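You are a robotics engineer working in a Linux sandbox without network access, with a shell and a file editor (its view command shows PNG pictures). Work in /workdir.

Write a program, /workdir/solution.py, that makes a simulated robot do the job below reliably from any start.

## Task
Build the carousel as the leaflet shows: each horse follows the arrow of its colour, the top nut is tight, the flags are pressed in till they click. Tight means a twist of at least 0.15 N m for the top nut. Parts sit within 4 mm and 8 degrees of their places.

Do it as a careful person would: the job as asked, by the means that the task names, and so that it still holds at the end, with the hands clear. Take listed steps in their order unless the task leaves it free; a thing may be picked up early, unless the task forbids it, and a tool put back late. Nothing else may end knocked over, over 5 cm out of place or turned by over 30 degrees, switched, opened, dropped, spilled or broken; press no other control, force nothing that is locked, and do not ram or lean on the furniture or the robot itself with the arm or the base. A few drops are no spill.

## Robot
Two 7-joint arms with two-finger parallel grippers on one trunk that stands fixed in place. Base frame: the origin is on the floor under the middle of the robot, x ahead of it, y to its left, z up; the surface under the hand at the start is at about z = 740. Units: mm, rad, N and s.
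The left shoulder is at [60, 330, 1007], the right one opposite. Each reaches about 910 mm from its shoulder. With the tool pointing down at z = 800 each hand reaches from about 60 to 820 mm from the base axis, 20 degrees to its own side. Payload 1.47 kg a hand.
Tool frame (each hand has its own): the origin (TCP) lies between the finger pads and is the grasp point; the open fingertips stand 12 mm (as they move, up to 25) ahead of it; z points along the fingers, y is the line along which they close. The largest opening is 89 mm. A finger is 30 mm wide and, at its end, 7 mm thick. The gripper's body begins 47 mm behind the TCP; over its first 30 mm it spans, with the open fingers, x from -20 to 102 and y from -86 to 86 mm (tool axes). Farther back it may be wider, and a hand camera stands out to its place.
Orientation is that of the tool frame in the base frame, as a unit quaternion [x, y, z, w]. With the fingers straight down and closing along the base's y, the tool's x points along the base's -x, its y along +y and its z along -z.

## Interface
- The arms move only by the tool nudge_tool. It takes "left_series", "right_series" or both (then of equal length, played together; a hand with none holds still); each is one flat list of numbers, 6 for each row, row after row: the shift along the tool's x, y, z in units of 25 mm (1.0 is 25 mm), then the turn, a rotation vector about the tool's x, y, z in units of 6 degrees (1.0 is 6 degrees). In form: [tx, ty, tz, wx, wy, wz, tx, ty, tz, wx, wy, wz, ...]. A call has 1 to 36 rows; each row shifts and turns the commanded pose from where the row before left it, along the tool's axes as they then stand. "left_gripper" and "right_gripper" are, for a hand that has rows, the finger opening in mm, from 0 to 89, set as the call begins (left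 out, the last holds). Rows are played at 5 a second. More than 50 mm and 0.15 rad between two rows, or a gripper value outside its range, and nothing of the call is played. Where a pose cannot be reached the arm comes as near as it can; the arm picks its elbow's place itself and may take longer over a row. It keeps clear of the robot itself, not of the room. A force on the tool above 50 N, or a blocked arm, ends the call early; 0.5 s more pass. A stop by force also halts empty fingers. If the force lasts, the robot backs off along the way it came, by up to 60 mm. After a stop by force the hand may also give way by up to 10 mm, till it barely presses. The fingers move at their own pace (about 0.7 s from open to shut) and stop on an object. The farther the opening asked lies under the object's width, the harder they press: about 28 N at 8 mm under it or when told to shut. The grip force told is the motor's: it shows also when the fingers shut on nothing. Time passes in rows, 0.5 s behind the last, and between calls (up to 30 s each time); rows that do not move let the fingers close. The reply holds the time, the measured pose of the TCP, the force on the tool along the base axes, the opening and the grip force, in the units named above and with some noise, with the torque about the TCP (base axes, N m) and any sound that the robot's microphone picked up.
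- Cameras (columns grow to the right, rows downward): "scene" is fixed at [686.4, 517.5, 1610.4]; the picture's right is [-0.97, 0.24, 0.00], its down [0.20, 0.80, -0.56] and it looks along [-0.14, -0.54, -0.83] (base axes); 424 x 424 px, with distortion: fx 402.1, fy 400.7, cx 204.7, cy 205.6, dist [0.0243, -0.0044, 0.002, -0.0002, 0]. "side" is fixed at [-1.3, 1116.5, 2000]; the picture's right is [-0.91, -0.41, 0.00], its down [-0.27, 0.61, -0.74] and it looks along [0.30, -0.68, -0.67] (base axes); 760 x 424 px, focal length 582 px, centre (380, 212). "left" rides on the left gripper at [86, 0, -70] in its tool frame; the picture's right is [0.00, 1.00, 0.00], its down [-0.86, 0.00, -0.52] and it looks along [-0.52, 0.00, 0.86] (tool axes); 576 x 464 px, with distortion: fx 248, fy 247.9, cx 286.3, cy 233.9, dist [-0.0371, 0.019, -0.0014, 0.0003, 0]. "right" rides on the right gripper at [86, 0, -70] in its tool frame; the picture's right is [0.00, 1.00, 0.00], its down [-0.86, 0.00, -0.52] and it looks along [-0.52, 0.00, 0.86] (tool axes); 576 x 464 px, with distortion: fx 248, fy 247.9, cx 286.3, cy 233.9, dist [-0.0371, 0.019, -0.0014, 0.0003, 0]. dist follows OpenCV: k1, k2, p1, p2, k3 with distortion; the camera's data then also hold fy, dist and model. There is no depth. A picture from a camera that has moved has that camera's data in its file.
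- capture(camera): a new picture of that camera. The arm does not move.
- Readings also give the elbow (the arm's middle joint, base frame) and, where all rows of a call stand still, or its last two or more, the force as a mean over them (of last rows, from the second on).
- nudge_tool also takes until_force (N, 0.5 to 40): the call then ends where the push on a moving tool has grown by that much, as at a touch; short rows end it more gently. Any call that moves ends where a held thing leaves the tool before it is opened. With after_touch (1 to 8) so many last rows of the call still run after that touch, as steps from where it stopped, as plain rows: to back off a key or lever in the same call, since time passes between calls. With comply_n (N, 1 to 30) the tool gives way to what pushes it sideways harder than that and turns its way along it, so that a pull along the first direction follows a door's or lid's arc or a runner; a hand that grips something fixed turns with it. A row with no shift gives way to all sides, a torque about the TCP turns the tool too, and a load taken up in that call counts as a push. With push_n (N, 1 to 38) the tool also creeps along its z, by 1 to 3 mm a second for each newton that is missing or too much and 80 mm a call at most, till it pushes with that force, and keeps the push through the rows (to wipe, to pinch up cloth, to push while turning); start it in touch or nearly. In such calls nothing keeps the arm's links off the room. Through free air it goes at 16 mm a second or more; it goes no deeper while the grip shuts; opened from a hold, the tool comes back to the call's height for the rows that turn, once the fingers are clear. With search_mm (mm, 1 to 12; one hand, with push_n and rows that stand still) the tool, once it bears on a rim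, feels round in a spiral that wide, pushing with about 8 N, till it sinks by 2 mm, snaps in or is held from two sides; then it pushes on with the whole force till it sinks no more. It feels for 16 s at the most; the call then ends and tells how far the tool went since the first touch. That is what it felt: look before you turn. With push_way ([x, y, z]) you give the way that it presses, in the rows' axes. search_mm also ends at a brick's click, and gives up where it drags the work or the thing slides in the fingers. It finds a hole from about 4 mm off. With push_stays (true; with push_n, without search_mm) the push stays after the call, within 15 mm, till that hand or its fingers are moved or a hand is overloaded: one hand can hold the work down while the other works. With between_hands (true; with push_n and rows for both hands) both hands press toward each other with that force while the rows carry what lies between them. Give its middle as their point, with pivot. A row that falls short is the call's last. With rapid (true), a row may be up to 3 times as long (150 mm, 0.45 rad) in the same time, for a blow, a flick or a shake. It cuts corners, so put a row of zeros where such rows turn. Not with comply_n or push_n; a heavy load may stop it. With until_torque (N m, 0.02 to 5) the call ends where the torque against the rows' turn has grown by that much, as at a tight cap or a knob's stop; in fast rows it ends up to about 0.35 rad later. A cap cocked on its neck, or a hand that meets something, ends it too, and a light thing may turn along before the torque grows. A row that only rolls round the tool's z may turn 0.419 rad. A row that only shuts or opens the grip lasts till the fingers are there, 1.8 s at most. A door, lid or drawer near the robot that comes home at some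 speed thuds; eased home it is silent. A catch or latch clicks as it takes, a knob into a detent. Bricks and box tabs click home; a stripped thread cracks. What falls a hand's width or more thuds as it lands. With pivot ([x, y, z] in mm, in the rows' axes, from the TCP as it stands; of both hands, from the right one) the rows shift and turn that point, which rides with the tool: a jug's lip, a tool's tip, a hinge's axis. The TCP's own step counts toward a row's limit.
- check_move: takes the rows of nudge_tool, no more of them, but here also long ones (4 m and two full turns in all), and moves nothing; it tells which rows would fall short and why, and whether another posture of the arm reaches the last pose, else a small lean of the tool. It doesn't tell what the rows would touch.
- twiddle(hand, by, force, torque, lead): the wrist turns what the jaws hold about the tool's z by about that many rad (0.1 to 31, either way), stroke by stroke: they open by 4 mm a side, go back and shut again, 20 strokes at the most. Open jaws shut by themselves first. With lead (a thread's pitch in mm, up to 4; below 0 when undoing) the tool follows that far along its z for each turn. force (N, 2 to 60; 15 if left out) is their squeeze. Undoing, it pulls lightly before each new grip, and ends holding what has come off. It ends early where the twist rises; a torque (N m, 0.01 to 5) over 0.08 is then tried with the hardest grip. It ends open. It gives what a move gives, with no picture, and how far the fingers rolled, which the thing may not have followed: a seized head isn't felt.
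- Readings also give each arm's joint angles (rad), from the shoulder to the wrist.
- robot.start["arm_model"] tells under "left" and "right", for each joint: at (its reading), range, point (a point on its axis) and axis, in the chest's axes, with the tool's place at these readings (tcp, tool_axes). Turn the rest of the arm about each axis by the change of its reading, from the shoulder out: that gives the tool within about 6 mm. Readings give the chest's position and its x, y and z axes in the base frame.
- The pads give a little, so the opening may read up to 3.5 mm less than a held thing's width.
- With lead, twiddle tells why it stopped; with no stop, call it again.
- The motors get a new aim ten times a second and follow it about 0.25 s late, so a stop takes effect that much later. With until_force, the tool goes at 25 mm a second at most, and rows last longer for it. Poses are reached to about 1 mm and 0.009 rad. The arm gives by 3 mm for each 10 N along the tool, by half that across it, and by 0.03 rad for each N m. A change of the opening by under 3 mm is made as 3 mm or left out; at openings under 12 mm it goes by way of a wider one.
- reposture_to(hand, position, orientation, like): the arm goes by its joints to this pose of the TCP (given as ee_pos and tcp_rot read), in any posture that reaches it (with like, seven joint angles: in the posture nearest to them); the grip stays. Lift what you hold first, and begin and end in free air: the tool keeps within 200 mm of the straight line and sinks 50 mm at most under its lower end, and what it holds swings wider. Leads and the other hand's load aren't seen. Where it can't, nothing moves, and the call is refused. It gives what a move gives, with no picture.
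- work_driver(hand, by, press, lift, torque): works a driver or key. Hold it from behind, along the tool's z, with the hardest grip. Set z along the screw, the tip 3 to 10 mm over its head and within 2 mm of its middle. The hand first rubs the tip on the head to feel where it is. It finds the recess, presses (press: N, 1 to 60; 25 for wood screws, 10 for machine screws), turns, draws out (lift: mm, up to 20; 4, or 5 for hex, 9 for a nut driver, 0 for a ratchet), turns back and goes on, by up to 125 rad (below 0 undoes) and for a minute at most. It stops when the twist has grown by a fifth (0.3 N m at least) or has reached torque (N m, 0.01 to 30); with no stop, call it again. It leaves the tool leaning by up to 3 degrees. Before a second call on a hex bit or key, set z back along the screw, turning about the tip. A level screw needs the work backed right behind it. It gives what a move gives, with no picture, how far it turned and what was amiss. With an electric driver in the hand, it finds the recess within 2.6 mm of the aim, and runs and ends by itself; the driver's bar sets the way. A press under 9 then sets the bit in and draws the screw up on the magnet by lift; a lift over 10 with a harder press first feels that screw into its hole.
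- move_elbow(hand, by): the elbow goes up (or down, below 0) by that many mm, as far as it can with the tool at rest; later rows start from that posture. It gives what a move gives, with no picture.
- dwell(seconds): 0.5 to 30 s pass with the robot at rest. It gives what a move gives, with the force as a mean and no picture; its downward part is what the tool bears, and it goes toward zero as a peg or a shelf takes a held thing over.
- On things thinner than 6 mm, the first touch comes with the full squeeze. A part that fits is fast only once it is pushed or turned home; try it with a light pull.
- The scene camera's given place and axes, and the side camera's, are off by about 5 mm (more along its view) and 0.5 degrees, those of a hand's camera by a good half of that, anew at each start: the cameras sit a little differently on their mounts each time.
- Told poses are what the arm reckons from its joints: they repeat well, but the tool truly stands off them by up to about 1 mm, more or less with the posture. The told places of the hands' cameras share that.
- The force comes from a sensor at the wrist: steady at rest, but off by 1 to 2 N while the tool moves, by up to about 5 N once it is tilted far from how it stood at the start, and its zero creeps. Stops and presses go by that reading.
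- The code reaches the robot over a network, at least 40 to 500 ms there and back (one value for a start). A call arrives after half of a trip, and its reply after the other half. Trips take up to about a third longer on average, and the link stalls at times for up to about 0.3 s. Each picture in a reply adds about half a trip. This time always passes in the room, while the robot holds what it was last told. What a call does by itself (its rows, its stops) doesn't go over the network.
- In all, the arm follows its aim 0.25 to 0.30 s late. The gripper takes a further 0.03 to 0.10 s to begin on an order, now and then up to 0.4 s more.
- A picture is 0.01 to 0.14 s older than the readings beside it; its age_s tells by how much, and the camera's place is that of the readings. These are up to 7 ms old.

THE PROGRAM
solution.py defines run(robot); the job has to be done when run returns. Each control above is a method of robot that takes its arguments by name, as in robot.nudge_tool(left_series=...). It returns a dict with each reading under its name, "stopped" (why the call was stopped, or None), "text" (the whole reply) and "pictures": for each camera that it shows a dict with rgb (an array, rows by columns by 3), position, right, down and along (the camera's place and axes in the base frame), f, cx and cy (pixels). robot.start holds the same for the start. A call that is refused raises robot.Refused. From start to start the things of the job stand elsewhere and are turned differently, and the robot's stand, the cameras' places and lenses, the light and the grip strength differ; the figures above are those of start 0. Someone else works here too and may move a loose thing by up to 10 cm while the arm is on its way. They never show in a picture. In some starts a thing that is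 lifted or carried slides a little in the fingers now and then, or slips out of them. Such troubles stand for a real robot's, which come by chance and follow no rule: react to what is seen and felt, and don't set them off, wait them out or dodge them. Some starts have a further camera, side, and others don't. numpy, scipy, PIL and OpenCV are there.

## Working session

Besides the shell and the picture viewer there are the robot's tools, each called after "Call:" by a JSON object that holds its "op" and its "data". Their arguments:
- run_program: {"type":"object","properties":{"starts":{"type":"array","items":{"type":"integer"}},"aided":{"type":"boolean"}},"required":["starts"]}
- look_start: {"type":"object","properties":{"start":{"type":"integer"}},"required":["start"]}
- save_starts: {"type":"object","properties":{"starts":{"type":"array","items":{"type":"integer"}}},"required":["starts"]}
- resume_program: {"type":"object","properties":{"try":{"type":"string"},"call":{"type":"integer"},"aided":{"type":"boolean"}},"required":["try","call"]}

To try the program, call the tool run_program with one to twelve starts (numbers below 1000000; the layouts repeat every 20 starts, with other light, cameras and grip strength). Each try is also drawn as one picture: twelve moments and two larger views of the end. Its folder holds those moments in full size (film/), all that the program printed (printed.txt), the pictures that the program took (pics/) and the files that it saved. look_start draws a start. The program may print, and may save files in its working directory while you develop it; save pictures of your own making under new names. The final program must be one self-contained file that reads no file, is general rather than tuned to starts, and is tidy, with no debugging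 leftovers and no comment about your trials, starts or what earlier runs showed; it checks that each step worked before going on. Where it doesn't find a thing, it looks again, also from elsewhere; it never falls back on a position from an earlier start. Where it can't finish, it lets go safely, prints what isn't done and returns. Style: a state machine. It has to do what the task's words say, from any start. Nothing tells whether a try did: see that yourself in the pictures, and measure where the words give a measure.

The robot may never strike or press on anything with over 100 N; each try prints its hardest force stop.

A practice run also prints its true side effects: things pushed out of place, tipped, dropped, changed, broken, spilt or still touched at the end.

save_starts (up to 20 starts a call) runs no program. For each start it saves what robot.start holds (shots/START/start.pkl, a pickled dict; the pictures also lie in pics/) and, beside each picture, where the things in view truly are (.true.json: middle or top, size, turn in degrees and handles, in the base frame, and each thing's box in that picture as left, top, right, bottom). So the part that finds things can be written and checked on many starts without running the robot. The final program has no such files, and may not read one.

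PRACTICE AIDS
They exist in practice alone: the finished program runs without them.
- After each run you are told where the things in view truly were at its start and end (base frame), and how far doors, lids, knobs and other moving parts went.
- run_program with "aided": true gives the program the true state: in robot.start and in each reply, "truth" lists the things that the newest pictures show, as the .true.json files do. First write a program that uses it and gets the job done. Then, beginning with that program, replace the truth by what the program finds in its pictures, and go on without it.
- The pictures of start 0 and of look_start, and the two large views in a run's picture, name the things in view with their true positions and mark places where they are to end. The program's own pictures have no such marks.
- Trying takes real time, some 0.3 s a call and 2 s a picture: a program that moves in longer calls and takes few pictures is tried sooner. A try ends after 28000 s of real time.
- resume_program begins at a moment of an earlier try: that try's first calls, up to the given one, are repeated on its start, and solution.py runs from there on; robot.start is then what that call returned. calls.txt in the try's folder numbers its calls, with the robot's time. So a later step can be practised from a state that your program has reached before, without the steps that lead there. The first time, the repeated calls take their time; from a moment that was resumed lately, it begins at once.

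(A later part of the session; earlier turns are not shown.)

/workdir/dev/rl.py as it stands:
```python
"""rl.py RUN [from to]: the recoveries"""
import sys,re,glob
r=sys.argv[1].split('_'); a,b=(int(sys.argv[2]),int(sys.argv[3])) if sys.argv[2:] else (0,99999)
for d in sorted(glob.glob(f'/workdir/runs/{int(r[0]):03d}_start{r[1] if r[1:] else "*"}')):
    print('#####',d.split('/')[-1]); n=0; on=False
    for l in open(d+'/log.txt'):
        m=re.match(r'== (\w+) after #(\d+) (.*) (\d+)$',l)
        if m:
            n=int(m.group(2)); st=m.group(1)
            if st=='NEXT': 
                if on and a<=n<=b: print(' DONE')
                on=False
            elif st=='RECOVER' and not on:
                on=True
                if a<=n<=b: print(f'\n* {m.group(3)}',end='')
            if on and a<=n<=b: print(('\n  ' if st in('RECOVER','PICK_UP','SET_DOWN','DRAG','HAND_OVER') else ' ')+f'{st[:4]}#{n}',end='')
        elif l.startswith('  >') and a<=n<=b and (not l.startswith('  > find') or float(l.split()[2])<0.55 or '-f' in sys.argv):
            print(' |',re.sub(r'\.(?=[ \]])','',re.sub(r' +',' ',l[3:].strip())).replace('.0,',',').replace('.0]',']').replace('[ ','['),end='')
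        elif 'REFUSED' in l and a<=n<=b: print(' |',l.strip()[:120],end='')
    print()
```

```bash
cd /workdir && cat dev/mk.py dev/tail.py dev/x9.py dev/p4.py dev/ld.py dev/ed.py; ls runs | tail -5; ls runs/032_start109; cat shots/0/pics/000_scene.true.json | head -c 3000
```

```text
"""mk.py [final] | [run call] [--stop EXPR] [--extra file]"""
import sys,glob,pickle,base64
a=sys.argv[1:]; s=''.join(open(f).read() for f in sorted(glob.glob('/workdir/src/*.py')))
if a[:1]!=['final']:
    s+=open('/workdir/dev/tail.py').read()
    if a and not a[0].startswith('--'):
        r=a[0].split('_'); d=glob.glob(f'/workdir/runs/{int(r[0]):03d}_start{r[1] if r[1:] else "*"}')[0]; st=pickle.load(open(d+'/states.pkl','rb')); n=int(a[1])
        s+=f'RESUME = ({n}, "{base64.b64encode(st[max(k for k in st if k<=n)]).decode()}")\n'; print(d)
    if '--stop' in a: s+=f'STOP = lambda name, job: {a[a.index("--stop")+1]}\n'
    if '--extra' in a: s+=open(a[a.index('--extra')+1]).read()
open('/workdir/solution.py','w').write(s); compile(s,'s','exec'); print(len(s.split('\n')),'lines')


# ======== DEV TAIL
import pickle, io, base64, time, traceback
np.set_printoptions(precision=2, suppress=True, linewidth=220)
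_LOG = open("log.txt", "w"); _N = [0]; _FITS = []; _SEEN = {}; _TRUTH = []; _STATE = [None]; _HUNTS = []; _VIEWS = []
def log(*a): print(*a, file=_LOG, flush=True)
def P(p): return f"{p[:3,3]} y{yaw_of(p):.1f} l{np.degrees(p[:2,2])}"
_PARTS = {p.name: p for p in (BASE, COLUMN, DISC, ROOF, NUT, FLAG, *HORSES.values())}
_call = Link.call
def _logged(self, control, **k):
    try:
        r = _call(self, control, **k)
    except Exception as e:
        log("REFUSED", control, e); raise
    _N[0] += 1
    h = k.get("hand") or k.get("camera") or ("left" if "left_series" in k else "right")
    if control == "capture":
        log(f"#{_N[0]} PIC {h}")
        if "truth" in r and JOB[0].steps:
            j = JOB[0]; at = j.arm.pose[:3, 3]
            _TRUTH.extend(r["truth"])
            for t in r["truth"]:
                c = t.get("centre") or t.get("top")
                if apart(c, at) < 45 and _STATE[0] != "RECOVER": log("      T", t["name"], c, t.get("yaw"), t.get("tilt"))
            for t in r["truth"]:
                c = np.array(t.get("centre") or t.get("top")); seen = _SEEN.setdefault(t["name"], [])
                if min([np.linalg.norm(c - o) for o in seen] + [999]) > 12:
                    if _N[0] > 30 and apart(c, at) > 45 and apart(c, j.base) > 80: log("      MOVED", t["name"], c, t.get("yaw"), t.get("tilt"))
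                    if c[2] < 830: seen.append(c)
    else:
        R = Rotation.from_quat(r[h + "_tcp_rot"]).as_matrix()
        o = {a: b for a, b in k.items() if not a.endswith("series") and a not in ("hand", "position", "orientation", "like", "push_way")}
        x = [e for e in r["text"].split("\n") if "joints allow" not in e and not e.startswith(("left_", "right_", "chest", "time_s", "stops so", "stopped in", "truth"))]
        log(f"#{_N[0]} {r['time_s']} {control[:4]} {h[0]} n{len(k.get(h + '_series', [])) // 6}", o or "", r[h + "_ee_pos"], f"b{bearing(R[:, 0]):.1f}", np.degrees(-R[:2, 2]).round(1), "F", r[h + "_contact_force"], "Mz", r[h + "_moment"][2], "op", r[h + "_opening"],
            "q7", r[h + "_joint angles"][6], ("STOP " + r["stopped"][r["stopped"].find("):") + 3:][:60]) if r["stopped"] else "", x or "")
    return r
Link.call = _logged
_fit, _climb = fit, climb
def fit(view, outline, pose, doubt, prior=None, pivot=None):
    p, k = _fit(view, outline, pose, doubt, prior, pivot)
    name = outline.__self__.name
    if traceback.extract_stack(limit=2)[0].name in ("measure_grip", "locate", "<listcomp>", "straighten"):
        _TRIED.append((k, name, p, view.camera)); return p, k
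    log("   fit", name, k, P(p), "d", (p - pose)[:3, 3]); _FITS.append((_N[0], name, p, view.camera, k))
    return p, k
def climb(views, part, pose, reach, swing):
    v, p = _climb(views, part, pose, reach, swing)
    if traceback.extract_stack(limit=2)[0].name not in ("search", "survey", "locate"):
        log("   climb", part.name, round(v, 2), P(p), "d", (p - pose)[:3, 3]); _FITS.append((_N[0], part.name, p, views[0].camera, -v))
    return v, p
_TRIED = []
def _multi(fn, get):
    f = getattr(Job, fn)
    def g(self, view, **k):
        _TRIED.clear(); before = get(self); r = f(self, view, **k); p = get(self)
        ks = [t[0] for t in _TRIED]; m = min(_TRIED, key=lambda t: np.abs(t[2] - p).sum())
        extra = f"grip {self.grip[:3,3]} sw {np.degrees(self.grip[:2,2])}" if fn == "measure_grip" else r
        log("  ", fn, m[1], m[0], f"(first {ks[0]} max {max(ks)})", P(p), "d", (p - before)[:3, 3], extra); _FITS.append((_N[0], m[1], p, view.camera, m[0]))
        return r
    setattr(Job, fn, g)
_multi("measure_grip", lambda j: j.held); _multi("locate", lambda j: j.base @ j.marker[1])
def _ax(p): return f"{p[:3,3].round()} ax{np.degrees(np.arccos(min(1, p[2,2]))):.0f}@{bearing(p[:3,2]):.0f} y{yaw_of(p):.0f}"
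def _tl(t): return f"{t[:3,3].round()} tilt{lean_of(t):.0f}@{bearing(-t[:3,2]):.0f} cam{yaw_of(t):.0f}"
def _after(cls, fn, say):
    f = getattr(cls, fn)
    def g(self, *a, **k):
        t = time.process_time(); r = f(self, *a, **k); s = say(self, r, *a)
        if s: log("  >", fn, s, f"{time.process_time() - t:.0f}s")
        return r
    setattr(cls, fn, g)
def _hulled(h, r, *a):
    name = {"column": "striped column", "roof": "striped roof", "flag": "flag peg"}.get(h.part.name, h.part.name)
    c = apply(r[1], (7 * (h.part is FLAG), 0, h.part.height / 2))
    tr = [t for t in _TRUTH[-150:][::-1] if t["name"] == name and all(k is not h.part or apart(t["centre"], p) > 10 or t.get("tilt", 0) > 5 for k, p in h.known)]
    t = tr[0] if tr else None
    _HUNTS.append(dict(n=_N[0], part=h.part.name, known=[(k.name, p) for k, p in h.known], views=_VIEWS[-len(h.sights):], share=r[0], pose=r[1], truth=t, board=JOB[0].board)); pickle.dump(_HUNTS, open("hunts.pkl", "wb"))
    return f"{r[0]:.2f} {_ax(r[1])}" + (f" TRUE {t['centre']} tilt {t.get('tilt', 0)} err {(c - t['centre']).round()}" if t else "")
_after(Hull, "add", lambda h, r, v, place: _VIEWS.append((_N[0], v.camera, JOB[0].arm.cast, place)))
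_after(Hull, "find", _hulled); _after(Hull, "refine", _hulled)
_after(Job, "settled", lambda j, r, p: _ax(r))
_after(Job, "plan_pinch", lambda j, r, p: _STATE[0] == "PICK_UP" and (f"{r.arm.side} {_tl(r.tool)} m{r.merit:.0f} w{r.width} op{r.opening} rights {r.rights}" if r else "NONE"))
_after(Arm, "travel", lambda a, r, p: _STATE[0] in ("SET_DOWN", "DRAG", "PICK_UP", "HAND_OVER") and f"{r} {_tl(p)}")
class _Pk(pickle.Pickler):
    def persistent_id(s, o):
        if isinstance(o, Canopy): return ("C", o.roof.tolist())
        if isinstance(o, Part): return "P" + o.name
        if isinstance(o, Link): return "L"
        if isinstance(o, Arm): return "A" + o.side
        if o is Step: return "S"
JOB = [None]; _STATES = {}
def _dump(job, name):
    f = io.BytesIO(); _Pk(f).dump((name, {k: v for k, v in job.__dict__.items() if k != "steps"}, [s.__dict__ for s in job.steps or []], [a.__dict__ for a in job.arms]))
    _STATES[_N[0]] = f.getvalue(); pickle.dump(_STATES, open("states.pkl", "wb")); pickle.dump(_FITS, open("fits.pkl", "wb"))
def _wrap(name):
    f = getattr(Job, name.lower())
    def g(self):
        _STATE[0] = name; _dump(self, name); log(f"== {name} after #{_N[0]}", self.step.part.name if self.steps else "", len(self.steps or []))
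        if STOP and self.steps is not None and STOP(name, self): raise SystemExit
        r = f(self)
        if name == "SURVEY":
            for p, l in self.loose.items(): log("   ", p.name, [(round(q[0, 3]), round(q[1, 3]), round(yaw_of(q))) for q in l])
        if name == "CALIBRATE" and self.base is not None:
            log("   ", P(self.base))
            for a in self.arms: log("    cast", a.side, a.cast, "mount", a.mount, "offset", a.offset)
        return r
    setattr(Job, name.lower(), g)
for _s in State:
    if hasattr(Job, _s.name.lower()): _wrap(_s.name)
RESUME = STOP = None
def run(robot):
    t = time.time()
    try:
        if RESUME is None:
            JOB[0] = job = Job(robot); PATCH(job); job.run()
        else:
            _N[0] = RESUME[0]; link = Link(robot); arms = {s: Arm.__new__(Arm) for s in ("right", "left")}
            class U(pickle.Unpickler):
                def persistent_load(s, i): return Canopy(np.array(i[1])) if i[0] == "C" else _PARTS[i[1:]] if i[0] == "P" else link if i == "L" else Step if i == "S" else arms[i[1:]]
            name, d, steps, ad = U(io.BytesIO(base64.b64decode(RESUME[1]))).load()
            JOB[0] = job = Job.__new__(Job); job.__dict__.update(d); job.rights = d.get("rights", d.get("erects")); job.steps = []
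            for s in steps:
                job.steps.append(Step(s["part"], s["seat"])); job.steps[-1].__dict__.update(s)
            for a in ad: arms[a["side"]].__dict__.update(a)
            for a in job.arms:
                if np.abs(a.aim - a.pose).max() > 5: a.aim = a.pose
            PATCH(job)
            job.run(State[name])
    except SystemExit:
        print("dev stop")
    finally:
        pickle.dump(_FITS, open("fits.pkl", "wb")); print("calls", _N[0], "real", round(time.time() - t), "sim", JOB[0].link.readings["time_s"])
def PATCH(job): pass

import random
def inject(job, wanted, seed=0):
    """Opens the fingers part-way through the first carry of the wanted steps."""
    rng = random.Random(seed + int(abs(job.link.robot.start["left_ee_pos"][0]) * 10))
    carry, move = Job.carry, Arm.move
    def carry2(self):
        if self.step.tries["dropped"] or not wanted(self): return carry(self)
        self.step.tries["dropped"] = 1
        def move2(arm, *poses, **k):
            if len(poses) < 3: return move(arm, *poses, **k)
            Arm.move = move
            i = rng.randrange(1, len(poses) - 1)
            move(arm, *poses[:i], **k); log("   INJECT at", arm.pose[:3, 3])
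            move(arm, *poses[i:i + 3], opening=self.step.part.width + 6, **k)
            arm.grip(0); raise Slipped
        Arm.move = move2
        try: return carry(self)
        finally: Arm.move = move
    Job.carry = carry2
def skipping(job):
    """On Trouble: let go, drop the step and go on."""
    for name in ("pick_up", "set_down", "hand_over", "drag", "recover", "survey", "grasp", "carry", "insert"):
        def g(self, f=getattr(Job, name)):
            try: return f(self)
            except Trouble as t:
                log("  > TROUBLE", t); print("TROUBLE", t); self.let_go(); self.grip = None; self.steps.pop(0); return State.NEXT
        setattr(Job, name, g)
def PATCH(job):
    inject(job, lambda j: isinstance(j.step.part, Horse)); skipping(job)
"""p4.py part n seed: random lying poses about the carry path"""
import sys
argv=sys.argv[:]; __name__='x'; exec(open('/workdir/dev/p1.py').read())
name,n,seed=argv[1],int(argv[2]),int(argv[3]); rng=np.random.default_rng(seed)
ds=[d for d in D if name in d['part']]
k=0
while k<n:
    d=ds[rng.integers(len(ds))]; job,part=mkjob(d)
    if part is FLAG:
        job.done+=job.steps[:rng.integers(0,5)]
    at=(job.step.home+(job.base-job.step.home)*rng.uniform(0,1.1))[:3,3]+rng.normal(size=3)*35
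    pose=frame((0,0,0),rng.uniform(0,360))@turned((0,90,0))@frame(yaw=rng.choice([90,270]))
    pose=shifted(pose,np.r_[at[:2],job.board]-np.r_[apply(pose,part.height/2*UP)[:2],lowest(part,pose)])
    rel=job.relief(job.board,0.1)
    if rel.room(pose,part.points)<-1 or apart(apply(pose,part.height/2*UP),job.base)<78: continue
    k+=1; t0=time.time(); job.found=pose; c=apply(pose,part.height/2*UP)
    print(f"{c[:2].round()} r{apart(c,job.base):.0f} @{wrap(bearing(pose[:3,2])-bearing(c-job.base[:3,3]),180):.0f}",end=' ')
    p=job.plan_pinch(pose) or job.plan_pinch(pose,True); arm=p and p.arm
    if p is None:
        g=next(job.drags(0),None); print('DRAG',g and (tl(g[0]),g[1].round(),g[2].side),f'{time.time()-t0:.0f}s'); continue
    job.arm=arm; job.rights=p.rights; job.grip=np.linalg.inv(p.tool)@pose
    print(arm.side[0],'S' if p.rights else '-',tl(p.tool),f"m{p.merit:.0f} w{p.width} op{p.opening} skew{np.degrees(np.arcsin(abs(job.grip[1,2]))):.0f}",f'{time.time()-t0:.0f}s',end=' -> '); t0=time.time()
    if part.slender and p.rights:
        giver,taker=arm,job.step.arm; side, grip = np.sign(job.grip[0, 2]), np.linalg.inv(job.tool_at(frame(2 * UP)))
        for turn in (0, 20, -20, 40, -40):
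            tool = upright(MEETING, 90 * side * taker.outward + turn) @ turned((0, 60 * side, 0)); other = tool @ job.grip @ np.linalg.inv(grip)
            print(int(giver.posture(tool) is not None),int(taker.reaches(other)),sep='',end=' ')
        print(side); continue
    t=next(job.lay_downs(),None)
    print('NONE' if t is None else f"{(t@job.grip)[:2,3].round()} ax{lean_of(t@job.grip):.0f} {tl(t)}",f'{time.time()-t0:.0f}s',flush=True)
import sys,time,pickle,io,glob
src=''.join(open('/workdir/src/'+f).read() for f in ('a_vision.py','a_vision2.py','b_arm.py','c_job.py')); exec(src)
np.set_printoptions(precision=1,suppress=True,linewidth=200)
PARTS={p.name:p for p in (BASE,COLUMN,DISC,ROOF,NUT,FLAG,*HORSES.values())}
class R: start=pickle.load(open('/workdir/shots/0/start.pkl','rb'))
def tl(t): return f"tilt {lean_of(t):.0f}@{bearing(-t[:3,2]):.0f} cam{yaw_of(t):.0f}"
def loadjob(run,n):
    r=run.split('_'); d=glob.glob(f'/workdir/runs/{int(r[0]):03d}_start{r[1]}')[0]; st=pickle.load(open(d+'/states.pkl','rb'))
    link=Link(R); arms={s:Arm.__new__(Arm) for s in ('right','left')}
    class U(pickle.Unpickler):
        def persistent_load(s,i): return PARTS[i[1:]] if i[0]=='P' else link if i=='L' else Step if i=='S' else arms[i[1:]]
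    name,dd,steps,ad=U(io.BytesIO(st[max(k for k in st if k<=n)])).load()
    job=Job.__new__(Job); job.__dict__.update(dd); job.steps=[]
    for s in steps: job.steps.append(Step(s['part'],s['seat'])); job.steps[-1].__dict__.update(s)
    for a in ad: arms[a['side']].__dict__.update(a)
    return job
def sub(f,a,b):
    s=open(f).read(); assert s.count(a)==1,(f,a,s.count(a)); open(f,'w').write(s.replace(a,b))
def between(f,a,b,new):
    s=open(f).read(); assert s.count(a)==1,(f,a,s.count(a)); i=s.index(a); j=s.index(b,i+1) if b else len(s); open(f,'w').write(s[:i]+new+s[j:])
A,A2,B,C=('/workdir/src/'+f for f in ('a_vision.py','a_vision2.py','b_arm.py','c_job.py'))
032_start115
032_start116
032_start117
032_start118
032_start119
calls.txt
film
film.png
fits.pkl
hunts.pkl
log.txt
pics
printed.txt
solution.py
states.pkl
{"time_s": 0.0, "things": [{"name": "striped column", "centre": [578.0, -305.0, 793.0], "size": [34.0, 34.0, 88.0], "yaw": -90.0, "tilt": 0, "foot_top_z": [749.0, 837.0], "box": [168, 109, 182, 140]}, {"name": "pink horse", "centre": [483.0, 335.0, 800.0], "size": [48.0, 8.0, 102.0], "yaw": -90.0, "tilt": 0, "foot_top_z": [749.0, 851.0], "box": [281, 327, 295, 354]}, {"name": "white horse", "centre": [568.0, 255.0, 800.0], "size": [48.0, 8.0, 102.0], "yaw": -90.0, "tilt": 0, "foot_top_z": [749.0, 851.0], "box": [230, 298, 240, 325]}, {"name": "teal horse", "centre": [483.0, 255.0, 800.0], "size": [48.0, 8.0, 102.0], "yaw": -90.0, "tilt": 0, "foot_top_z": [749.0, 851.0], "box": [268, 289, 280, 315]}, {"name": "pink horse", "centre": [483.0, 175.0, 800.0], "size": [48.0, 8.0, 102.0], "yaw": -90.0, "tilt": 0, "foot_top_z": [749.0, 851.0], "box": [256, 255, 267, 280]}, {"name": "white horse", "centre": [568.0, 335.0, 800.0], "size": [48.0, 8.0, 102.0], "yaw": -90.0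, "tilt": 0, "foot_top_z": [749.0, 851.0], "box": [240, 337, 251, 365]}, {"name": "teal horse", "centre": [568.0, 175.0, 800.0], "size": [48.0, 8.0, 102.0], "yaw": -90.0, "tilt": 0, "foot_top_z": [749.0, 851.0], "box": [220, 264, 229, 289]}, {"name": "canopy disc", "centre": [663.0, -185.0, 772.0], "size": [152.0, 150.0, 23.0], "yaw": -90.0, "tilt": 0, "foot_top_z": [761.0, 784.0], "box": [125, 147, 182, 192]}, {"name": "striped roof", "centre": [503.0, -165.0, 770.0], "size": [100.0, 100.0, 42.0], "yaw": -90.0, "tilt": 0, "foot_top_z": [749.0, 791.0], "box": [195, 153, 231, 182]}, {"name": "top nut", "centre": [488.0, -290.0, 766.0], "size": [25.0, 25.0, 34.0], "yaw": 90.0, "tilt": 0, "foot_top_z": [749.0, 782.0], "box": [203, 125, 212, 137]}, {"name": "flag peg", "centre": [658.0, 343.0, 774.0], "size": [26.0, 12.0, 45.0], "yaw": -90.0, "tilt": 0, "foot_top_z": [752.0, 797.0], "box": [200, 361, 206, 379]}, {"name": "flag peg", "centre": [658.0, 301.0, 774.0], "size": [26.0, 12.0, 45.0], "yaw": -90.0, "tilt": 0, "foot_top_z": [752.0, 797.0], "box": [195, 339, 201, 357]}, {"name": "flag peg", "centre": [658.0, 259.0, 774.0], "size": [26.0, 12.0, 45.0], "yaw": -90.0, "tilt": 0, "foot_top_z": [752.0, 797.0], "box": [191, 319, 196, 336]}, {"name": "flag peg", "centre": [658.0, 217.0, 774.0], "size": [26.0, 12.0, 45.0], "yaw": -90.0, "tilt": 0, "foot_top_z": [752.0, 797.0], "box": [186, 300, 191, 317]}, {"name": "flag peg", "centre": [658.0, 175.0, 774.0], "size": [26.0, 12.0, 45.0], "yaw": -90.0, "tilt": 0, "foot_top_z": [752.0, 797.0], "box": [181, 282, 187, 298]}, {"name": "flag peg", "centre": [658.0, 133.0, 774.0], "size": [26.0, 12.0, 45.0], "yaw": -90.0, "tilt": 0, "foot_top_z": [752.0, 797.0], "box": [178, 264, 183, 281]}]}
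```

```bash
cd /workdir && grep -n "==\|>" runs/032_start109/log.txt | cut -c1-220 | sed -n 1,140p; cat dev/lg.py dev/p1.py
```

```text
1:== CALIBRATE after #0  0
41:== NEXT after #20 column 16
42:== SURVEY after #20 column 16
60:== NEXT after #29 column 16
61:== APPROACH after #29 column 16
67:== GRASP after #32 column 16
75:== CARRY after #37 column 16
81:== AIM after #40 column 16
86:== INSERT after #42 column 16
91:== RELEASE after #46 column 16
94:== CHECK after #48 column 16
98:== NEXT after #49 white horse 15
99:== APPROACH after #49 white horse 15
106:== GRASP after #53 white horse 15
115:== CARRY after #59 white horse 15
121:== AIM after #62 white horse 15
126:== INSERT after #64 white horse 15
129:== RELEASE after #66 white horse 15
132:== CHECK after #68 white horse 15
136:== NEXT after #69 teal horse 14
137:== APPROACH after #69 teal horse 14
144:== GRASP after #73 teal horse 14
153:== CARRY after #79 teal horse 14
159:== AIM after #82 teal horse 14
164:== INSERT after #84 teal horse 14
169:== RELEASE after #88 teal horse 14
172:== CHECK after #90 teal horse 14
176:== NEXT after #91 pink horse 13
177:== APPROACH after #91 pink horse 13
184:== GRASP after #95 pink horse 13
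192:== CARRY after #100 pink horse 13
198:== AIM after #103 pink horse 13
203:== INSERT after #105 pink horse 13
206:== RELEASE after #107 pink horse 13
209:== CHECK after #109 pink horse 13
213:== NEXT after #110 white horse 12
214:== APPROACH after #110 white horse 12
221:== GRASP after #114 white horse 12
229:== CARRY after #119 white horse 12
235:== AIM after #122 white horse 12
244:== INSERT after #126 white horse 12
248:== RELEASE after #129 white horse 12
251:== CHECK after #131 white horse 12
255:== NEXT after #132 teal horse 11
256:== APPROACH after #132 teal horse 11
263:== GRASP after #136 teal horse 11
271:== CARRY after #141 teal horse 11
274:== RECOVER after #143 teal horse 11
284:  > find 0.83 [490. 248. 766.] ax89@10 y-80 9s
294:  > refine 0.82 [490. 248. 767.] ax91@10 y-80 4s
295:  > settled [490. 248. 771.] ax90@10 y-80 0s
296:== PICK_UP after #161 teal horse 11
297:  > plan_pinch left [501. 250. 793.] tilt0@10 cam10 m14 w6 op20 rights False 5s
300:  > travel True [501. 250. 903.] tilt0@10 cam10 0s
305:== SET_DOWN after #167 teal horse 11
306:== RECOVER after #167 teal horse 11
308:== RECOVER after #168 teal horse 11
319:  > find 0.81 [490. 247. 766.] ax89@10 y-80 9s
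329:  > refine 0.82 [490. 247. 766.] ax90@10 y-80 4s
330:  > settled [490. 247. 770.] ax90@10 y-80 0s
331:== PICK_UP after #187 teal horse 11
332:  > plan_pinch left [501. 249. 793.] tilt0@-170 cam-170 m14 w6 op20 rights False 4s
335:  > travel True [501. 249. 903.] tilt0@-170 cam-170 0s
340:== SET_DOWN after #193 teal horse 11
344:== RECOVER after #196 teal horse 11
355:  > find 0.37 [ 261. -162.  860.] ax5@-45 y-20 9s
365:  > find 0.37 [286.  -4. 866.] ax4@109 y65 9s
375:  > find 0.36 [ 609. -247.  763.] ax79@8 y-108 10s
376:== SURVEY after #224 teal horse 11
392:== NEXT after #233 teal horse 11
393:== SURVEY after #233 teal horse 11
409:== NEXT after #242 teal horse 11
410:== SURVEY after #242 teal horse 11
426:== NEXT after #251 teal horse 11
427:== SURVEY after #251 teal horse 11
443:== NEXT after #260 teal horse 11
444:== SURVEY after #260 teal horse 11
"""lg.py RUN_START from to : compact log between two call numbers"""
import sys,re,glob
r=sys.argv[1].split('_'); d=glob.glob(f'/workdir/runs/{int(r[0]):03d}_start{r[1] if r[1:] else "*"}')[0]
a,b=int(sys.argv[2]),int(sys.argv[3]); n=0
for l in open(d+'/log.txt'):
    m=re.match(r'#(\d+)',l)
    if m: n=int(m.group(1))
    if a<=n<=b:
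        l=l.rstrip().replace(' q7',' q').replace("'","").replace('_gripper','').replace('nudg ','').replace(', ',',')
        l=re.sub(r' +',' ',l); l=re.sub(r'STOP the force on the tool changed by as much as was asked; the c','TOUCH',l); l=re.sub(r' l\[ ?-?0\. +-?0\. ?\]','',l)
        l=re.sub(r' q -?[\d.]+','',l) if '-q' not in sys.argv else l
        print(l[:int(sys.argv[4]) if len(sys.argv)>4 and sys.argv[4].isdigit() else 260])
import sys,time,pickle
src=''.join(open('/workdir/src/'+f).read() for f in ('a_vision.py','a_vision2.py','b_arm.py','c_job.py')); exec(src)
np.set_printoptions(precision=1,suppress=True,linewidth=200)
PARTS={p.name:p for p in (BASE,COLUMN,DISC,ROOF,NUT,FLAG,*HORSES.values())}
class R: start=pickle.load(open('/workdir/shots/0/start.pkl','rb'))
D=pickle.load(open('/workdir/dev/poses.pkl','rb'))
def mkjob(d):
    job=Job(R); part=PARTS[d['part']]; job.base=d['base']
    first=next(e for e in D if e['st']==d['st'])
    homes=[(PARTS[k],p) for k,l in first['loose'].items() for p in l]+[(PARTS[first['part']],first['found'])]
    job.stands=stands(homes)
    steps=leaflet({a:(PAINTS[a//60%3],1) for a in range(0,360,60)})
    i=next(i for i,s in enumerate(steps) if s.part is part)
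    job.done,job.steps=steps[:i],steps[i:]
    job.loose={}
    for p,h in homes:
        if apart(h,d['found'])>8 and p in [s.part for s in job.steps]: job.loose.setdefault(p,[]).append(h)
    job.step.home=d['found']; job.step.arm=job.nearest_arms(d['found'])[0]
    return job,part
def tl(t): return f"tilt {lean_of(t):.0f}@{bearing(-t[:3,2]):.0f}"
if __name__=='__main__':
  for d in D:
    if len(sys.argv)>1 and not any(w in d['part'] for w in sys.argv[1].split(',')): continue
    if len(sys.argv)>2 and f"{d['st']}{d['part'][:2]}" not in sys.argv[2].split(','): continue
    job,part=mkjob(d); t0=time.time()
    pose=job.settled(d['pose']); job.found=pose
    print(d['st'],part.name[:5],f"{d['val']:.2f}",pose[:3,3],f"ax{np.degrees(np.arccos(min(1,pose[2,2]))):.0f}@{bearing(pose[:3,2]):.0f} low{lowest(part,pose):.0f}",end=' ')
    if d['val']<.5: print(); continue
    if job.ready(pose): print('READY'); continue
    p=job.plan_pinch(pose) or job.plan_pinch(pose,True); arm=p and p.arm
    if p is None:
        g=next(job.drags(0),None); print('DRAG',g and (g[0][:3,3],tl(g[0]),g[1],g[2].side)); continue
    job.arm=arm; job.rights=p.rights; job.grip=np.linalg.inv(p.tool)@pose
    print(arm.side[0],'S' if p.rights else '-',tl(p.tool),f"m{p.merit:.0f} op{p.opening}",job.grip[:3,3],f'{time.time()-t0:.0f}s',end=' -> '); t0=time.time()
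    t=next(job.lay_downs(),None)
    print('NONE' if t is None else f"{(t@job.grip)[:3,3]} ax{lean_of(t@job.grip):.0f} {tl(t)}",f'{time.time()-t0:.0f}s',flush=True)
```

View /workdir/runs/032_start109/film.png

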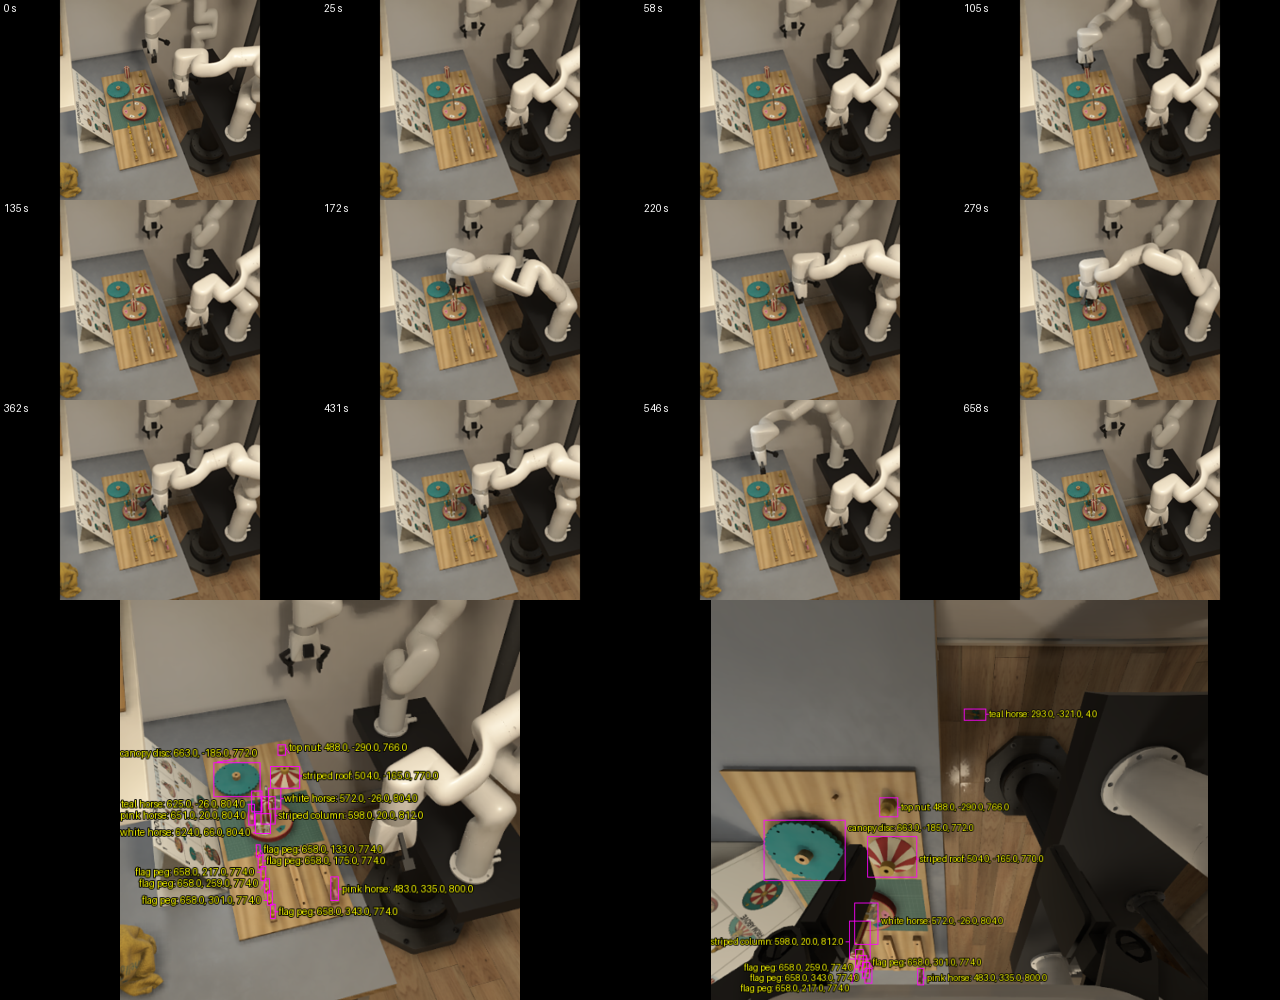

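```bash
cd /workdir && python3 dev/lg.py 32_109 139 144; python3 dev/lg.py 32_109 161 168; python3 dev/lg.py 32_109 187 197; cat dev/ov.py; ls runs/032_start109/pics | sed -n 1,200p | tr '\n' ' '
```

```text
#139 PIC left
 climb teal horse 0.71 [481.29 254.93 749.45] y-89.6 d [-1.2 0. 0. ]
 fit teal horse 16 [482.02 254.62 749.45] y-89.6 d [ 0.73 -0.31 0. ]
#140 308.6 l n2 {left: 0.0} [483.3,255.6,848.2] b-179.7 [0.1 0. ] F [0.4,0.2,0.2] Mz 0.02 op 6.0
#141 310.0 l n4 [483.2,255.4,880.0] b-179.7 [0.1 0. ] F [0.5,0.2,0.1] Mz 0.01 op 6.0
== CARRY after #141 teal horse 11
#142 311.4 l n3 [483.3,255.1,984.3] b-179.7 [0.1 0. ] F [0.4,0.0,-0.1] Mz 0.01 op 6.0
#143 312.8 l n36 [491.4,237.6,983.6] b-152.8 [ 0.2 -0.2] F [0.6,0.0,0.0] Mz 0.01 op 0.0 STOP the held thing left the tool; the commanded pose is now the [heard: thud]
== RECOVER after #143 teal horse 11
#144 314.6 l n2 {left: 89.0} [491.2,237.8,983.7] b-152.8 [ 0.2 -0.2] F [0.4,0.4,0.3] Mz 0.01 op 88.8
#161 PIC left
 > refine 0.82 [490. 248. 767.] ax91@10 y-80 4s
 > settled [490. 248. 771.] ax90@10 y-80 0s
== PICK_UP after #161 teal horse 11
 > plan_pinch left [501. 250. 793.] tilt0@10 cam10 m14 w6 op20 rights False 5s
#162 362.3 repo l n0 [502.0,250.4,1000.5] b9.9 [ 0. -0.1] F [0.4,0.4,0.3] Mz 0.0 op 88.8
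#163 363.4 l n3 {left: 20.0} [502.5,250.3,902.2] b9.9 [ 0.1 -0.1] F [0.1,0.5,0.3] Mz 0.0 op 19.6
 > travel True [501. 250. 903.] tilt0@10 cam10 0s
#164 367.9 l n13 {until_force: 3.5} [502.3,250.0,804.7] b9.9 [ 0.1 -0.1] F [0.5,0.4,0.2] Mz 0.01 op 19.6
#165 369.7 l n6 {until_force: 2.5} [502.5,249.9,792.8] b9.9 [ 0.1 -0.1] F [0.3,0.3,0.4] Mz 0.01 op 19.6
#166 371.1 l n2 {left: 0.0} [502.5,249.9,793.0] b9.9 [ 0. -0.1] F [0.5,0.2,0.4] Mz 0.0 op 5.2
#167 374.4 l n14 [502.3,250.2,902.8] b9.9 [ 0. -0.1] F [0.3,0.3,0.2] Mz 0.0 op 1.6 [heard: thud]
== SET_DOWN after #167 teal horse 11
== RECOVER after #167 teal horse 11
#168 375.2 l n3 [502.5,250.2,924.4] b9.9 [ 0. -0.1] F [0.3,0.5,0.3] Mz 0.0 op 0.0 STOP the held thing left the tool; the commanded pose is now the
== RECOVER after #168 teal horse 11
#187 PIC left
 > refine 0.82 [490. 247. 766.] ax90@10 y-80 4s
 > settled [490. 247. 770.] ax90@10 y-80 0s
== PICK_UP after #187 teal horse 11
 > plan_pinch left [501. 249. 793.] tilt0@-170 cam-170 m14 w6 op20 rights False 4s
#188 431.3 repo l n0 [502.0,248.8,999.7] b-170.0 [-0.1 0.1] F [0.1,0.5,0.1] Mz 0.01 op 88.8
#189 432.5 l n3 {left: 20.0} [502.3,249.3,903.2] b-170.0 [0.2 0. ] F [0.4,0.4,0.5] Mz 0.0 op 20.4
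 > travel True [501. 249. 903.] tilt0@-170 cam-170 0s
#190 437.0 l n13 {until_force: 3.5} [501.9,249.4,804.4] b-170.0 [0.1 0. ] F [0.3,0.5,0.5] Mz 0.01 op 20.4
#191 438.7 l n6 {until_force: 2.5} [502.0,249.4,792.1] b-170.0 [0.2 0. ] F [0.3,0.5,0.2] Mz 0.0 op 20.4
#192 439.9 l n2 {left: 0.0} [502.1,249.3,792.3] b-170.0 [0.1 0. ] F [0.4,0.5,0.5] Mz 0.0 op 6.0
#193 443.3 l n14 [501.6,249.4,903.2] b-170.0 [0.1 0. ] F [0.4,0.5,0.2] Mz 0.0 op 6.0
== SET_DOWN after #193 teal horse 11
#194 449.7 l n5 [501.7,249.0,1079.1] b-170.0 [0.2 0. ] F [0.6,0.5,0.0] Mz 0.0 op 6.0
#195 452.4 repo l n0 [438.4,-136.2,1079.7] b144.7 [-0. -0.] F [0.4,0.3,0.2] Mz 0.01 op 6.0
#196 453.8 l n6 [476.7,-185.3,981.6] b144.7 [-0. -0.] F [0.3,0.3,-0.1] Mz 0.01 op 0.0 STOP the held thing left the tool; the commanded pose is now the [heard: thud,thud]
== RECOVER after #196 teal horse 11
#197 460.3 repo l n0 [371.7,401.0,999.9] b90.1 [-0.2 -0.1] F [0.7,0.5,0.4] Mz 0.01 op 0.0
"""ov.py run[_start] calls... [-b box] [-c cols] [-p part] [-m margin] : overlays of the last fits per picture"""
exec(open('/workdir/dev/vt.py').read())
a=sys.argv[1:]
def opt(k,d):
    if k in a: i=a.index(k); v=a[i+1]; del a[i:i+2]; return v
    return d
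box=int(opt('-b',400)); cols=int(opt('-c',4)); only=opt('-p',''); pad=int(opt('-m',20))
ims=[]
for n in map(int,a[1:]):
    v,last=runview(a[0],n); last={k:p for k,p in last.items() if only in k}
    im=show(v,[(PARTS[k].outline,p) for k,p in last.items()],box=box,pad=pad) if last else cv2.resize(v.rgb.astype(np.uint8)[::-1,::-1,::-1],None,fx=box/576,fy=box/576)
    cv2.putText(im,str(n),(3,14),0,.5,(0,255,255)); ims.append(im)
sheet(ims,cols)
000_left.json 000_left.png 000_right.json 000_right.png 000_scene.json 000_scene.png 000_side.json 000_side.png 004_right.json 004_right.png 007_right.json 007_right.png 009_right.json 009_right.png 012_right.json 012_right.png 014_right.json 014_right.png 019_left.json 019_left.png 021_left.json 021_left.png 024_left.json 024_left.png 026_left.json 026_left.png 029_left.json 029_left.png 031_left.json 031_left.png 036_right.json 036_right.png 038_right.json 038_right.png 042_right.json 042_right.png 045_right.json 045_right.png 052_right.json 052_right.png 054_right.json 054_right.png 063_right.json 063_right.png 068_left.json 068_left.png 072_left.json 072_left.png 079_left.json 079_left.png 082_left.json 082_left.png 088_left.json 088_left.png 092_left.json 092_left.png 096_left.json 096_left.png 103_left.json 103_left.png 105_left.json 105_left.png 113_left.json 113_left.png 118_left.json 118_left.png 121_left.json 121_left.png 127_left.json 127_left.png 129_left.json 129_left.png 135_left.json 135_left.png 139_left.json 139_left.png 143_left.json 143_left.png 148_left.json 148_left.png 151_left.json 151_left.png 153_left.json 153_left.png 159_left.json 159_left.png 164_left.json 164_left.png 167_left.json 167_left.png 175_left.json 175_left.png 177_left.json 177_left.png 179_left.json 179_left.png 181_left.json 181_left.png 185_left.json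 185_left.png 187_left.json 187_left.png 189_left.json 189_left.png 191_left.json 191_left.png 204_left.json 204_left.png 206_left.json 206_left.png 208_left.json 208_left.png 210_left.json 210_left.png 214_left.json 214_left.png 216_left.json 216_left.png 218_left.json 218_left.png 220_left.json 220_left.png 235_right.json 235_right.png 237_right.json 237_right.png 239_right.json 239_right.png 241_right.json 241_right.png 245_right.json 245_right.png 247_right.json 247_right.png 249_right.json 249_right.png 251_right.json 251_right.png 255_right.json 255_right.png 257_right.json 257_right.png 259_right.json 259_right.png 261_right.json 261_right.png 263_right.json 263_right.png 266_right.json 266_right.png 269_left.json 269_left.png 271_left.json 271_left.png 274_left.json 274_left.png 276_left.json 276_left.png 279_right.json 279_right.png 281_right.json 281_right.png 283_right.json 283_right.png 285_right.json 285_right.png 289_left.json 289_left.png 291_left.json 291_left.png 293_left.json 293_left.png 295_left.json 295_left.png 298_right.json 298_right.png 300_right.json 300_right.png 
```

```bash
cd /workdir && grep -n "roof" runs/032_start117/log.txt | grep "==" | head -30; grep -n "roof" runs/029_start101/log.txt | grep "==" | head -30
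```

```text
427:== NEXT after #223 roof 8
428:== APPROACH after #223 roof 8
435:== GRASP after #227 roof 8
444:== CARRY after #233 roof 8
450:== AIM after #236 roof 8
455:== INSERT after #238 roof 8
458:== RELEASE after #240 roof 8
461:== CHECK after #242 roof 8
473:== RECOVER after #247 roof 8
496:== APPROACH after #266 roof 8
502:== GRASP after #269 roof 8
510:== CARRY after #274 roof 8
516:== AIM after #277 roof 8
521:== INSERT after #279 roof 8
526:== RELEASE after #283 roof 8
529:== CHECK after #285 roof 8
472:== NEXT after #272 roof 8
473:== APPROACH after #272 roof 8
480:== GRASP after #276 roof 8
488:== CARRY after #281 roof 8
494:== AIM after #284 roof 8
499:== INSERT after #286 roof 8
502:== RELEASE after #288 roof 8
505:== CHECK after #290 roof 8
517:== RECOVER after #295 roof 8
540:== APPROACH after #314 roof 8
546:== GRASP after #317 roof 8
554:== CARRY after #322 roof 8
560:== AIM after #325 roof 8
565:== INSERT after #327 roof 8
570:== RELEASE after #331 roof 8
573:== CHECK after #333 roof 8
```

```bash
cd /workdir && sh dev/rs.sh 32 2>&1 | cut -c1-200 | head -80; cat dev/rs.sh
```

```text
##### 032_start108

##### 032_start109

* teal horse
  RECO#143 | 0.82 [490 248 767] ax91@10 y-80
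  PICK#161 | left [501 250 793] tilt0@10 cam10 m14 w6 op20 rights False | -> [501 250 903] tilt0@10 cam10
  SET_#167
  RECO#167
  RECO#168 | 0.82 [490 247 766] ax90@10 y-80
  PICK#187 | left [501 249 793] tilt0@-170 cam-170 m14 w6 op20 rights False | -> [501 249 903] tilt0@-170 cam-170
  SET_#193
  RECO#196 | find 0.37 [261 -162 860] ax5@-45 y-20 | find 0.37 [286 -4 866] ax4@109 y65 | find 0.36 [609 -247 763] ax79@8 y-108 SURV#224 DONE

##### 032_start110

* flag
  RECO#439 | 0.88 [658 309 752] ax5@-125 y-89

##### 032_start111

* canopy disc
  RECO#185 | 0.95 [665 -184 758] ax1@110 y95

##### 032_start112

##### 032_start113

##### 032_start114

##### 032_start115

##### 032_start116

* canopy disc
  RECO#189 | 0.93 [664 -185 757] ax1@-113 y-122

##### 032_start117

* roof
  RECO#247 | 0.60 [598 19 879] ax1@-166 y36

##### 032_start118

* teal horse
  RECO#81 | 0.84 [568 154 769] ax100@-164 y-72
  PICK#99 | left [555 145 790] tilt16@-110 cam16 m32 w6 op20 rights False | -> [557 139 899] tilt16@-110 cam16
  SET_#105 | -> [460 -68 886] tilt0@3 cam-177
  RECO#113 | 0.85 [449 -68 754] ax91@3 y93
  PICK#133 | right [460 -68 775] tilt1@-87 cam-177 m35 w6 op20 rights True | -> [460 -69 885] tilt1@-87 cam-177
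  HAND#140 | -> [420 0 960] tilt60@-90 cam-90 | -> [419 93 1080] tilt30@90 cam90 CARR#148
  RECO#150 | 0.73 [496 24 748] ax1@-91 y121

* flag
  RECO#466 | 0.88 [659 266 753] ax0@-103 y-117

* flag
  RECO#540 | 0.96 [536 283 751] ax63@40 y-56
  PICK#558 | NONE | left [534 289 778] tilt0@-180 cam10 m11 w12 op26 rights False | -> [534 289 888] tilt0@-180 cam10
  SET_#564 | -> [562 -142 889] tilt31@-179 cam-179
  RECO#572 | 0.90 [570 -140 755] ax95@178 y89
  PICK#592 | right [567 -140 776] tilt0@178 cam-2 m35 w12 op26 rights True | -> [567 -140 886] tilt0@178 cam-2
  HAND#599 | -> [420 0 960] tilt60@-90 cam-90 | -> [427 70 1041] tilt30@90 cam176 CARR#607 AIM#611 INSE#613 RELE#616 CHEC#618 DONE

##### 032_start119

* flag
  RECO#323 | 0.82 [658 139 754] ax2@180 y-95

python3 dev/rl.py "$@" | sed -e 's/ | travel True \[370 -\?400 1000\] tilt0@-180 cam-\?90 .s//g' -e 's/ | settled [^|]*//' -e 's/ [0-9]*s\b//g' -e 's/travel True/->/g' -e 's/plan_pinch //g' -e 's/refine //' -e 's/REFUSED reposture_to it found no way there; nothing moved | travel False[^|]*/REF /g' | cut -c1-300
```

```bash
cd /workdir && python3 dev/lg.py 32_117 236 242 230; python3 dev/lg.py 32_117 278 285 230;  python3 dev/lg.py 29_101 286 289 230; python3 dev/lg.py 29_101 327 331 230; echo; python3 dev/lg.py 32_111 180 186 230; python3 dev/lg.py 32_116 185 190 230;  python3 dev/lg.py 32_118 147 151 230
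```

```text
#236 PIC right
 measure_grip roof 130 (first 130 max 130) [595.33 -36.1 950.19] y-0.7 l[0.27 0.66] d [-0.64 0.09 0.31] grip [-0.58 -0.65 54.61] sw [0.74 0.35]
 locate canopy disc 121 (first 121 max 122) [595.35 18.45 854.9 ] y-0.6 d [0.8 0.14 0. ] True
== AIM after #236 roof 8
#237 621.3 r n12 {until_force: 3.5} [597.1,18.5,986.1] b89.4 [-0.3 -0.8] F [-0.5,-0.1,-0.3] Mz 0.01 op 28.0
#238 PIC right
 locate canopy disc 111 (first 111 max 111) [595.11 18.15 854.9 ] y-0.7 d [-0.24 -0.3 0. ] True
 measure_grip roof 120 (first 120 max 123) [596.91 18.62 931.47] y-0.6 l[-0.12 0.02] d [ 0.15 -0.08 -0.02] grip [-0.66 -0.49 54.62] sw [0.83 0.2 ]
== INSERT after #238 roof 8
#239 625.4 r n2 {until_force: 3.5} [596.6,18.5,977.4] b89.4 [-0.5 -0.8] F [-0.4,-0.4,-0.1] Mz 0.0 op 28.0
#240 628.3 r n13 {until_force: 3.5} [596.6,18.5,933.7] b89.4 [-0.3 -0.8] F [-0.7,0.0,0.8] Mz 0.0 op 28.0 TOUCH
== RELEASE after #240 roof 8
#241 629.8 r n2 {right: 39.0} [596.6,18.4,933.7] b89.4 [-0.3 -0.8] F [-0.3,-0.2,0.3] Mz 0.01 op 38.8
#242 631.1 r n3 [596.7,18.1,970.3] b89.4 [-0.3 -0.8] F [-0.1,-0.1,-0.1] Mz 0.0 op 38.8
== CHECK after #242 roof 8
#278 717.9 r n12 {until_force: 3.5} [596.4,19.1,985.4] b90.1 [-0.2 -0.7] F [-0.2,0.1,-0.6] Mz 0.01 op 28.0
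#279 PIC right
 locate canopy disc 104 (first 98 max 104) [595.12 18.18 854.9 ] y-0.7 d [-0.14 -0.35 0. ] True
 measure_grip roof 132 (first 132 max 132) [596.08 19.33 931.61] y59.5 l[ 0.04 -0.01] d [-0. -0.07 -0.06] grip [-0.45 -0.55 53.78] sw [0.72 0.28]
== INSERT after #279 roof 8
#280 721.6 r n2 {until_force: 3.5} [596.5,17.3,976.3] b90.1 [-0.2 -0.7] F [-0.2,-0.5,-0.3] Mz 0.01 op 28.0
#281 722.6 r n1 [596.9,18.8,976.5] b90.2 [-0.2 -0.8] F [-0.3,-0.3,-0.5] Mz 0.01 op 28.0
#282 723.5 r n1 [596.4,17.3,975.9] b90.1 [-0.2 -0.7] F [-0.2,-0.2,-0.2] Mz 0.01 op 28.0
#283 727.2 r n13 {until_force: 3.5} [596.7,17.7,917.9] b90.1 [-0.2 -0.8] F [-0.5,1.2,0.9] Mz 0.0 op 28.0 TOUCH
== RELEASE after #283 roof 8
#284 728.6 r n2 {right: 39.0} [596.9,17.1,917.5] b90.1 [-0.2 -0.8] F [-0.1,-0.3,0.1] Mz 0.01 op 38.8
#285 730.0 r n3 [596.5,16.9,954.5] b90.1 [-0.2 -0.8] F [-0.1,-0.3,-0.2] Mz 0.01 op 38.8
== CHECK after #285 roof 8
#286 PIC right
 locate canopy disc 105 (first 105 max 107) [596.5 21.17 857.12] y0.4 d [ 0.46 -0.26 0. ] True
 measure_grip roof 134 (first 134 max 134) [596.82 21.06 934.11] y0.4 l[-0.36 -0.17] d [ 0.07 -0. -0.04] grip [-0.2 -0.19 53.99] sw [ 0.64 -0.04]
== INSERT after #286 roof 8
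#287 612.0 r n2 {until_force: 3.5} [596.9,20.2,978.3] b90.0 [-0.2 -0.7] F [0.1,-0.1,-0.5] Mz 0.0 op 28.1
#288 614.9 r n13 {until_force: 3.5} [597.2,19.7,934.9] b90.0 [-0.1 -0.7] F [-0.1,0.2,0.2] Mz 0.0 op 28.1 TOUCH
== RELEASE after #288 roof 8
#289 616.1 r n2 {right: 39.0} [597.2,19.7,934.8] b90.0 [-0.1 -0.7] F [-0.1,0.2,-0.5] Mz 0.0 op 38.9
#327 PIC right
 locate canopy disc 106 (first 106 max 109) [596.41 21.12 857.12] y0.3 d [ 0.23 -0.42 0. ] True
 measure_grip roof 133 (first 133 max 134) [596.95 21.65 933.38] y-59.7 l[0.19 0.19] d [ 0.1 -0.09 -0.07] grip [-0.2 -0.41 54.62] sw [0.02 0.35]
== INSERT after #327 roof 8
#328 694.5 r n2 {until_force: 3.5} [597.3,20.2,978.7] b90.4 [-0.3 -0.2] F [0.1,0.1,-0.7] Mz 0.0 op 28.1
#329 695.3 r n1 [597.4,20.3,979.0] b90.4 [-0.4 -0.2] F [0.1,0.1,-0.6] Mz 0.0 op 28.1
#330 696.1 r n1 [597.4,20.3,978.9] b90.4 [-0.4 -0.2] F [0.1,0.1,-0.7] Mz 0.0 op 28.1
#331 699.5 r n13 {until_force: 3.5} [597.2,20.8,921.1] b90.4 [-0.4 -0.2] F [0.3,0.1,-0.1] Mz 0.01 op 28.1 TOUCH
== RELEASE after #331 roof 8

#180 421.8 r n1 {right: 40.0} [663.9,-184.5,827.8] b90.2 [ 0. -0.2] F [-0.3,0.0,-0.5] Mz 0.0 op 39.6
#181 424.0 r n7 {until_force: 6} [664.9,-185.2,795.1] b90.2 [ 0.1 -0.1] F [-0.6,-0.2,-0.2] Mz 0.01 op 39.6
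#182 PIC right
 climb canopy disc 0.83 [ 663.53 -185.6 760.78] y-0.9 d [-0.83 -0.68 0. ]
 fit canopy disc 204 [ 664.34 -185.06 760.51] y-0.9 d [ 0.82 0.54 -0.27]
#183 425.9 r n2 {right: 0.0} [664.9,-185.1,795.4] b90.2 [ 0. -0.2] F [-0.6,-0.1,-0.2] Mz 0.01 op 26.1
#184 427.5 r n4 [664.4,-185.2,827.2] b90.2 [ 0. -0.2] F [-0.5,-0.2,-1.2] Mz 0.0 op 26.1
== CARRY after #184 canopy disc 9
#185 429.3 r n4 [664.4,-185.2,975.7] b90.2 [ 0. -0.2] F [-0.4,-0.2,-0.3] Mz 0.01 op 0.0 STOP the held thing left the tool; the commanded pose is now the
== RECOVER after #185 canopy disc 9
#186 431.1 r n2 {right: 89.0} [664.4,-185.3,975.8] b90.2 [ 0. -0.2] F [-0.4,-0.1,-0.4] Mz 0.01 op 88.8
#185 407.2 r n7 {until_force: 6} [663.4,-186.1,795.4] b90.2 [-0.1 -0.1] F [0.3,-0.1,0.0] Mz 0.0 op 39.6
#186 PIC right
 climb canopy disc 0.79 [ 663.68 -185.33 760.76] y0.1 d [0.3 0.3 0. ]
 fit canopy disc 177 [ 663.47 -185.71 760.75] y0.1 d [-0.21 -0.38 -0.01]
#187 409.7 r n2 {right: 0.0} [663.5,-186.1,795.7] b90.2 [-0.1 -0.1] F [-0.3,-0.3,1.9] Mz 0.0 op 26.0
#188 411.1 r n4 [663.5,-185.6,827.3] b90.2 [-0.1 -0.1] F [-0.1,-0.6,-0.2] Mz -0.01 op 26.0
== CARRY after #188 canopy disc 9
#189 411.9 r n4 [664.1,-185.4,838.3] b90.2 [-0.4 -0.2] F [0.1,-0.2,0.7] Mz 0.01 op 0.0 STOP the held thing left the tool; the commanded pose is now the
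== RECOVER after #189 canopy disc 9
#190 413.7 r n5 [664.1,-185.0,1000.3] b90.2 [-0.4 -0.2] F [-0.1,-0.4,0.0] Mz 0.0 op 0.0
#147 396.8 r n8 [420.1,-104.0,1019.6] b-90.2 [ 0.2 -49.5] F [-2.0,1.8,-0.2] Mz -0.26 op 26.0
#148 399.2 repo r n0 [370.1,-400.5,999.5] b-90.0 [ 0.1 -0.2] F [0.0,0.0,-0.3] Mz 0.0 op 26.0
 > travel True [ 370. -400. 1000.] tilt0@-180 cam-90 0s
== CARRY after #148 teal horse 14
#149 400.6 l n2 [419.5,64.3,985.6] b89.8 [-0. 28.6] F [0.5,-1.1,0.4] Mz -0.04 op 5.9
#150 404.1 l n23 [520.8,10.7,986.0] b14.4 [0.1 0. ] F [-0.1,-1.0,0.9] Mz -0.01 op 0.0 STOP the held thing left the tool; the commanded pose is now the [heard: thud]
== RECOVER after #150 teal horse 14
#151 406.1 l n2 {left: 89.0} [520.9,10.8,986.0] b14.4 [ 0.1 -0.1] F [-0.2,-0.9,0.7] Mz -0.01 op 88.9
```

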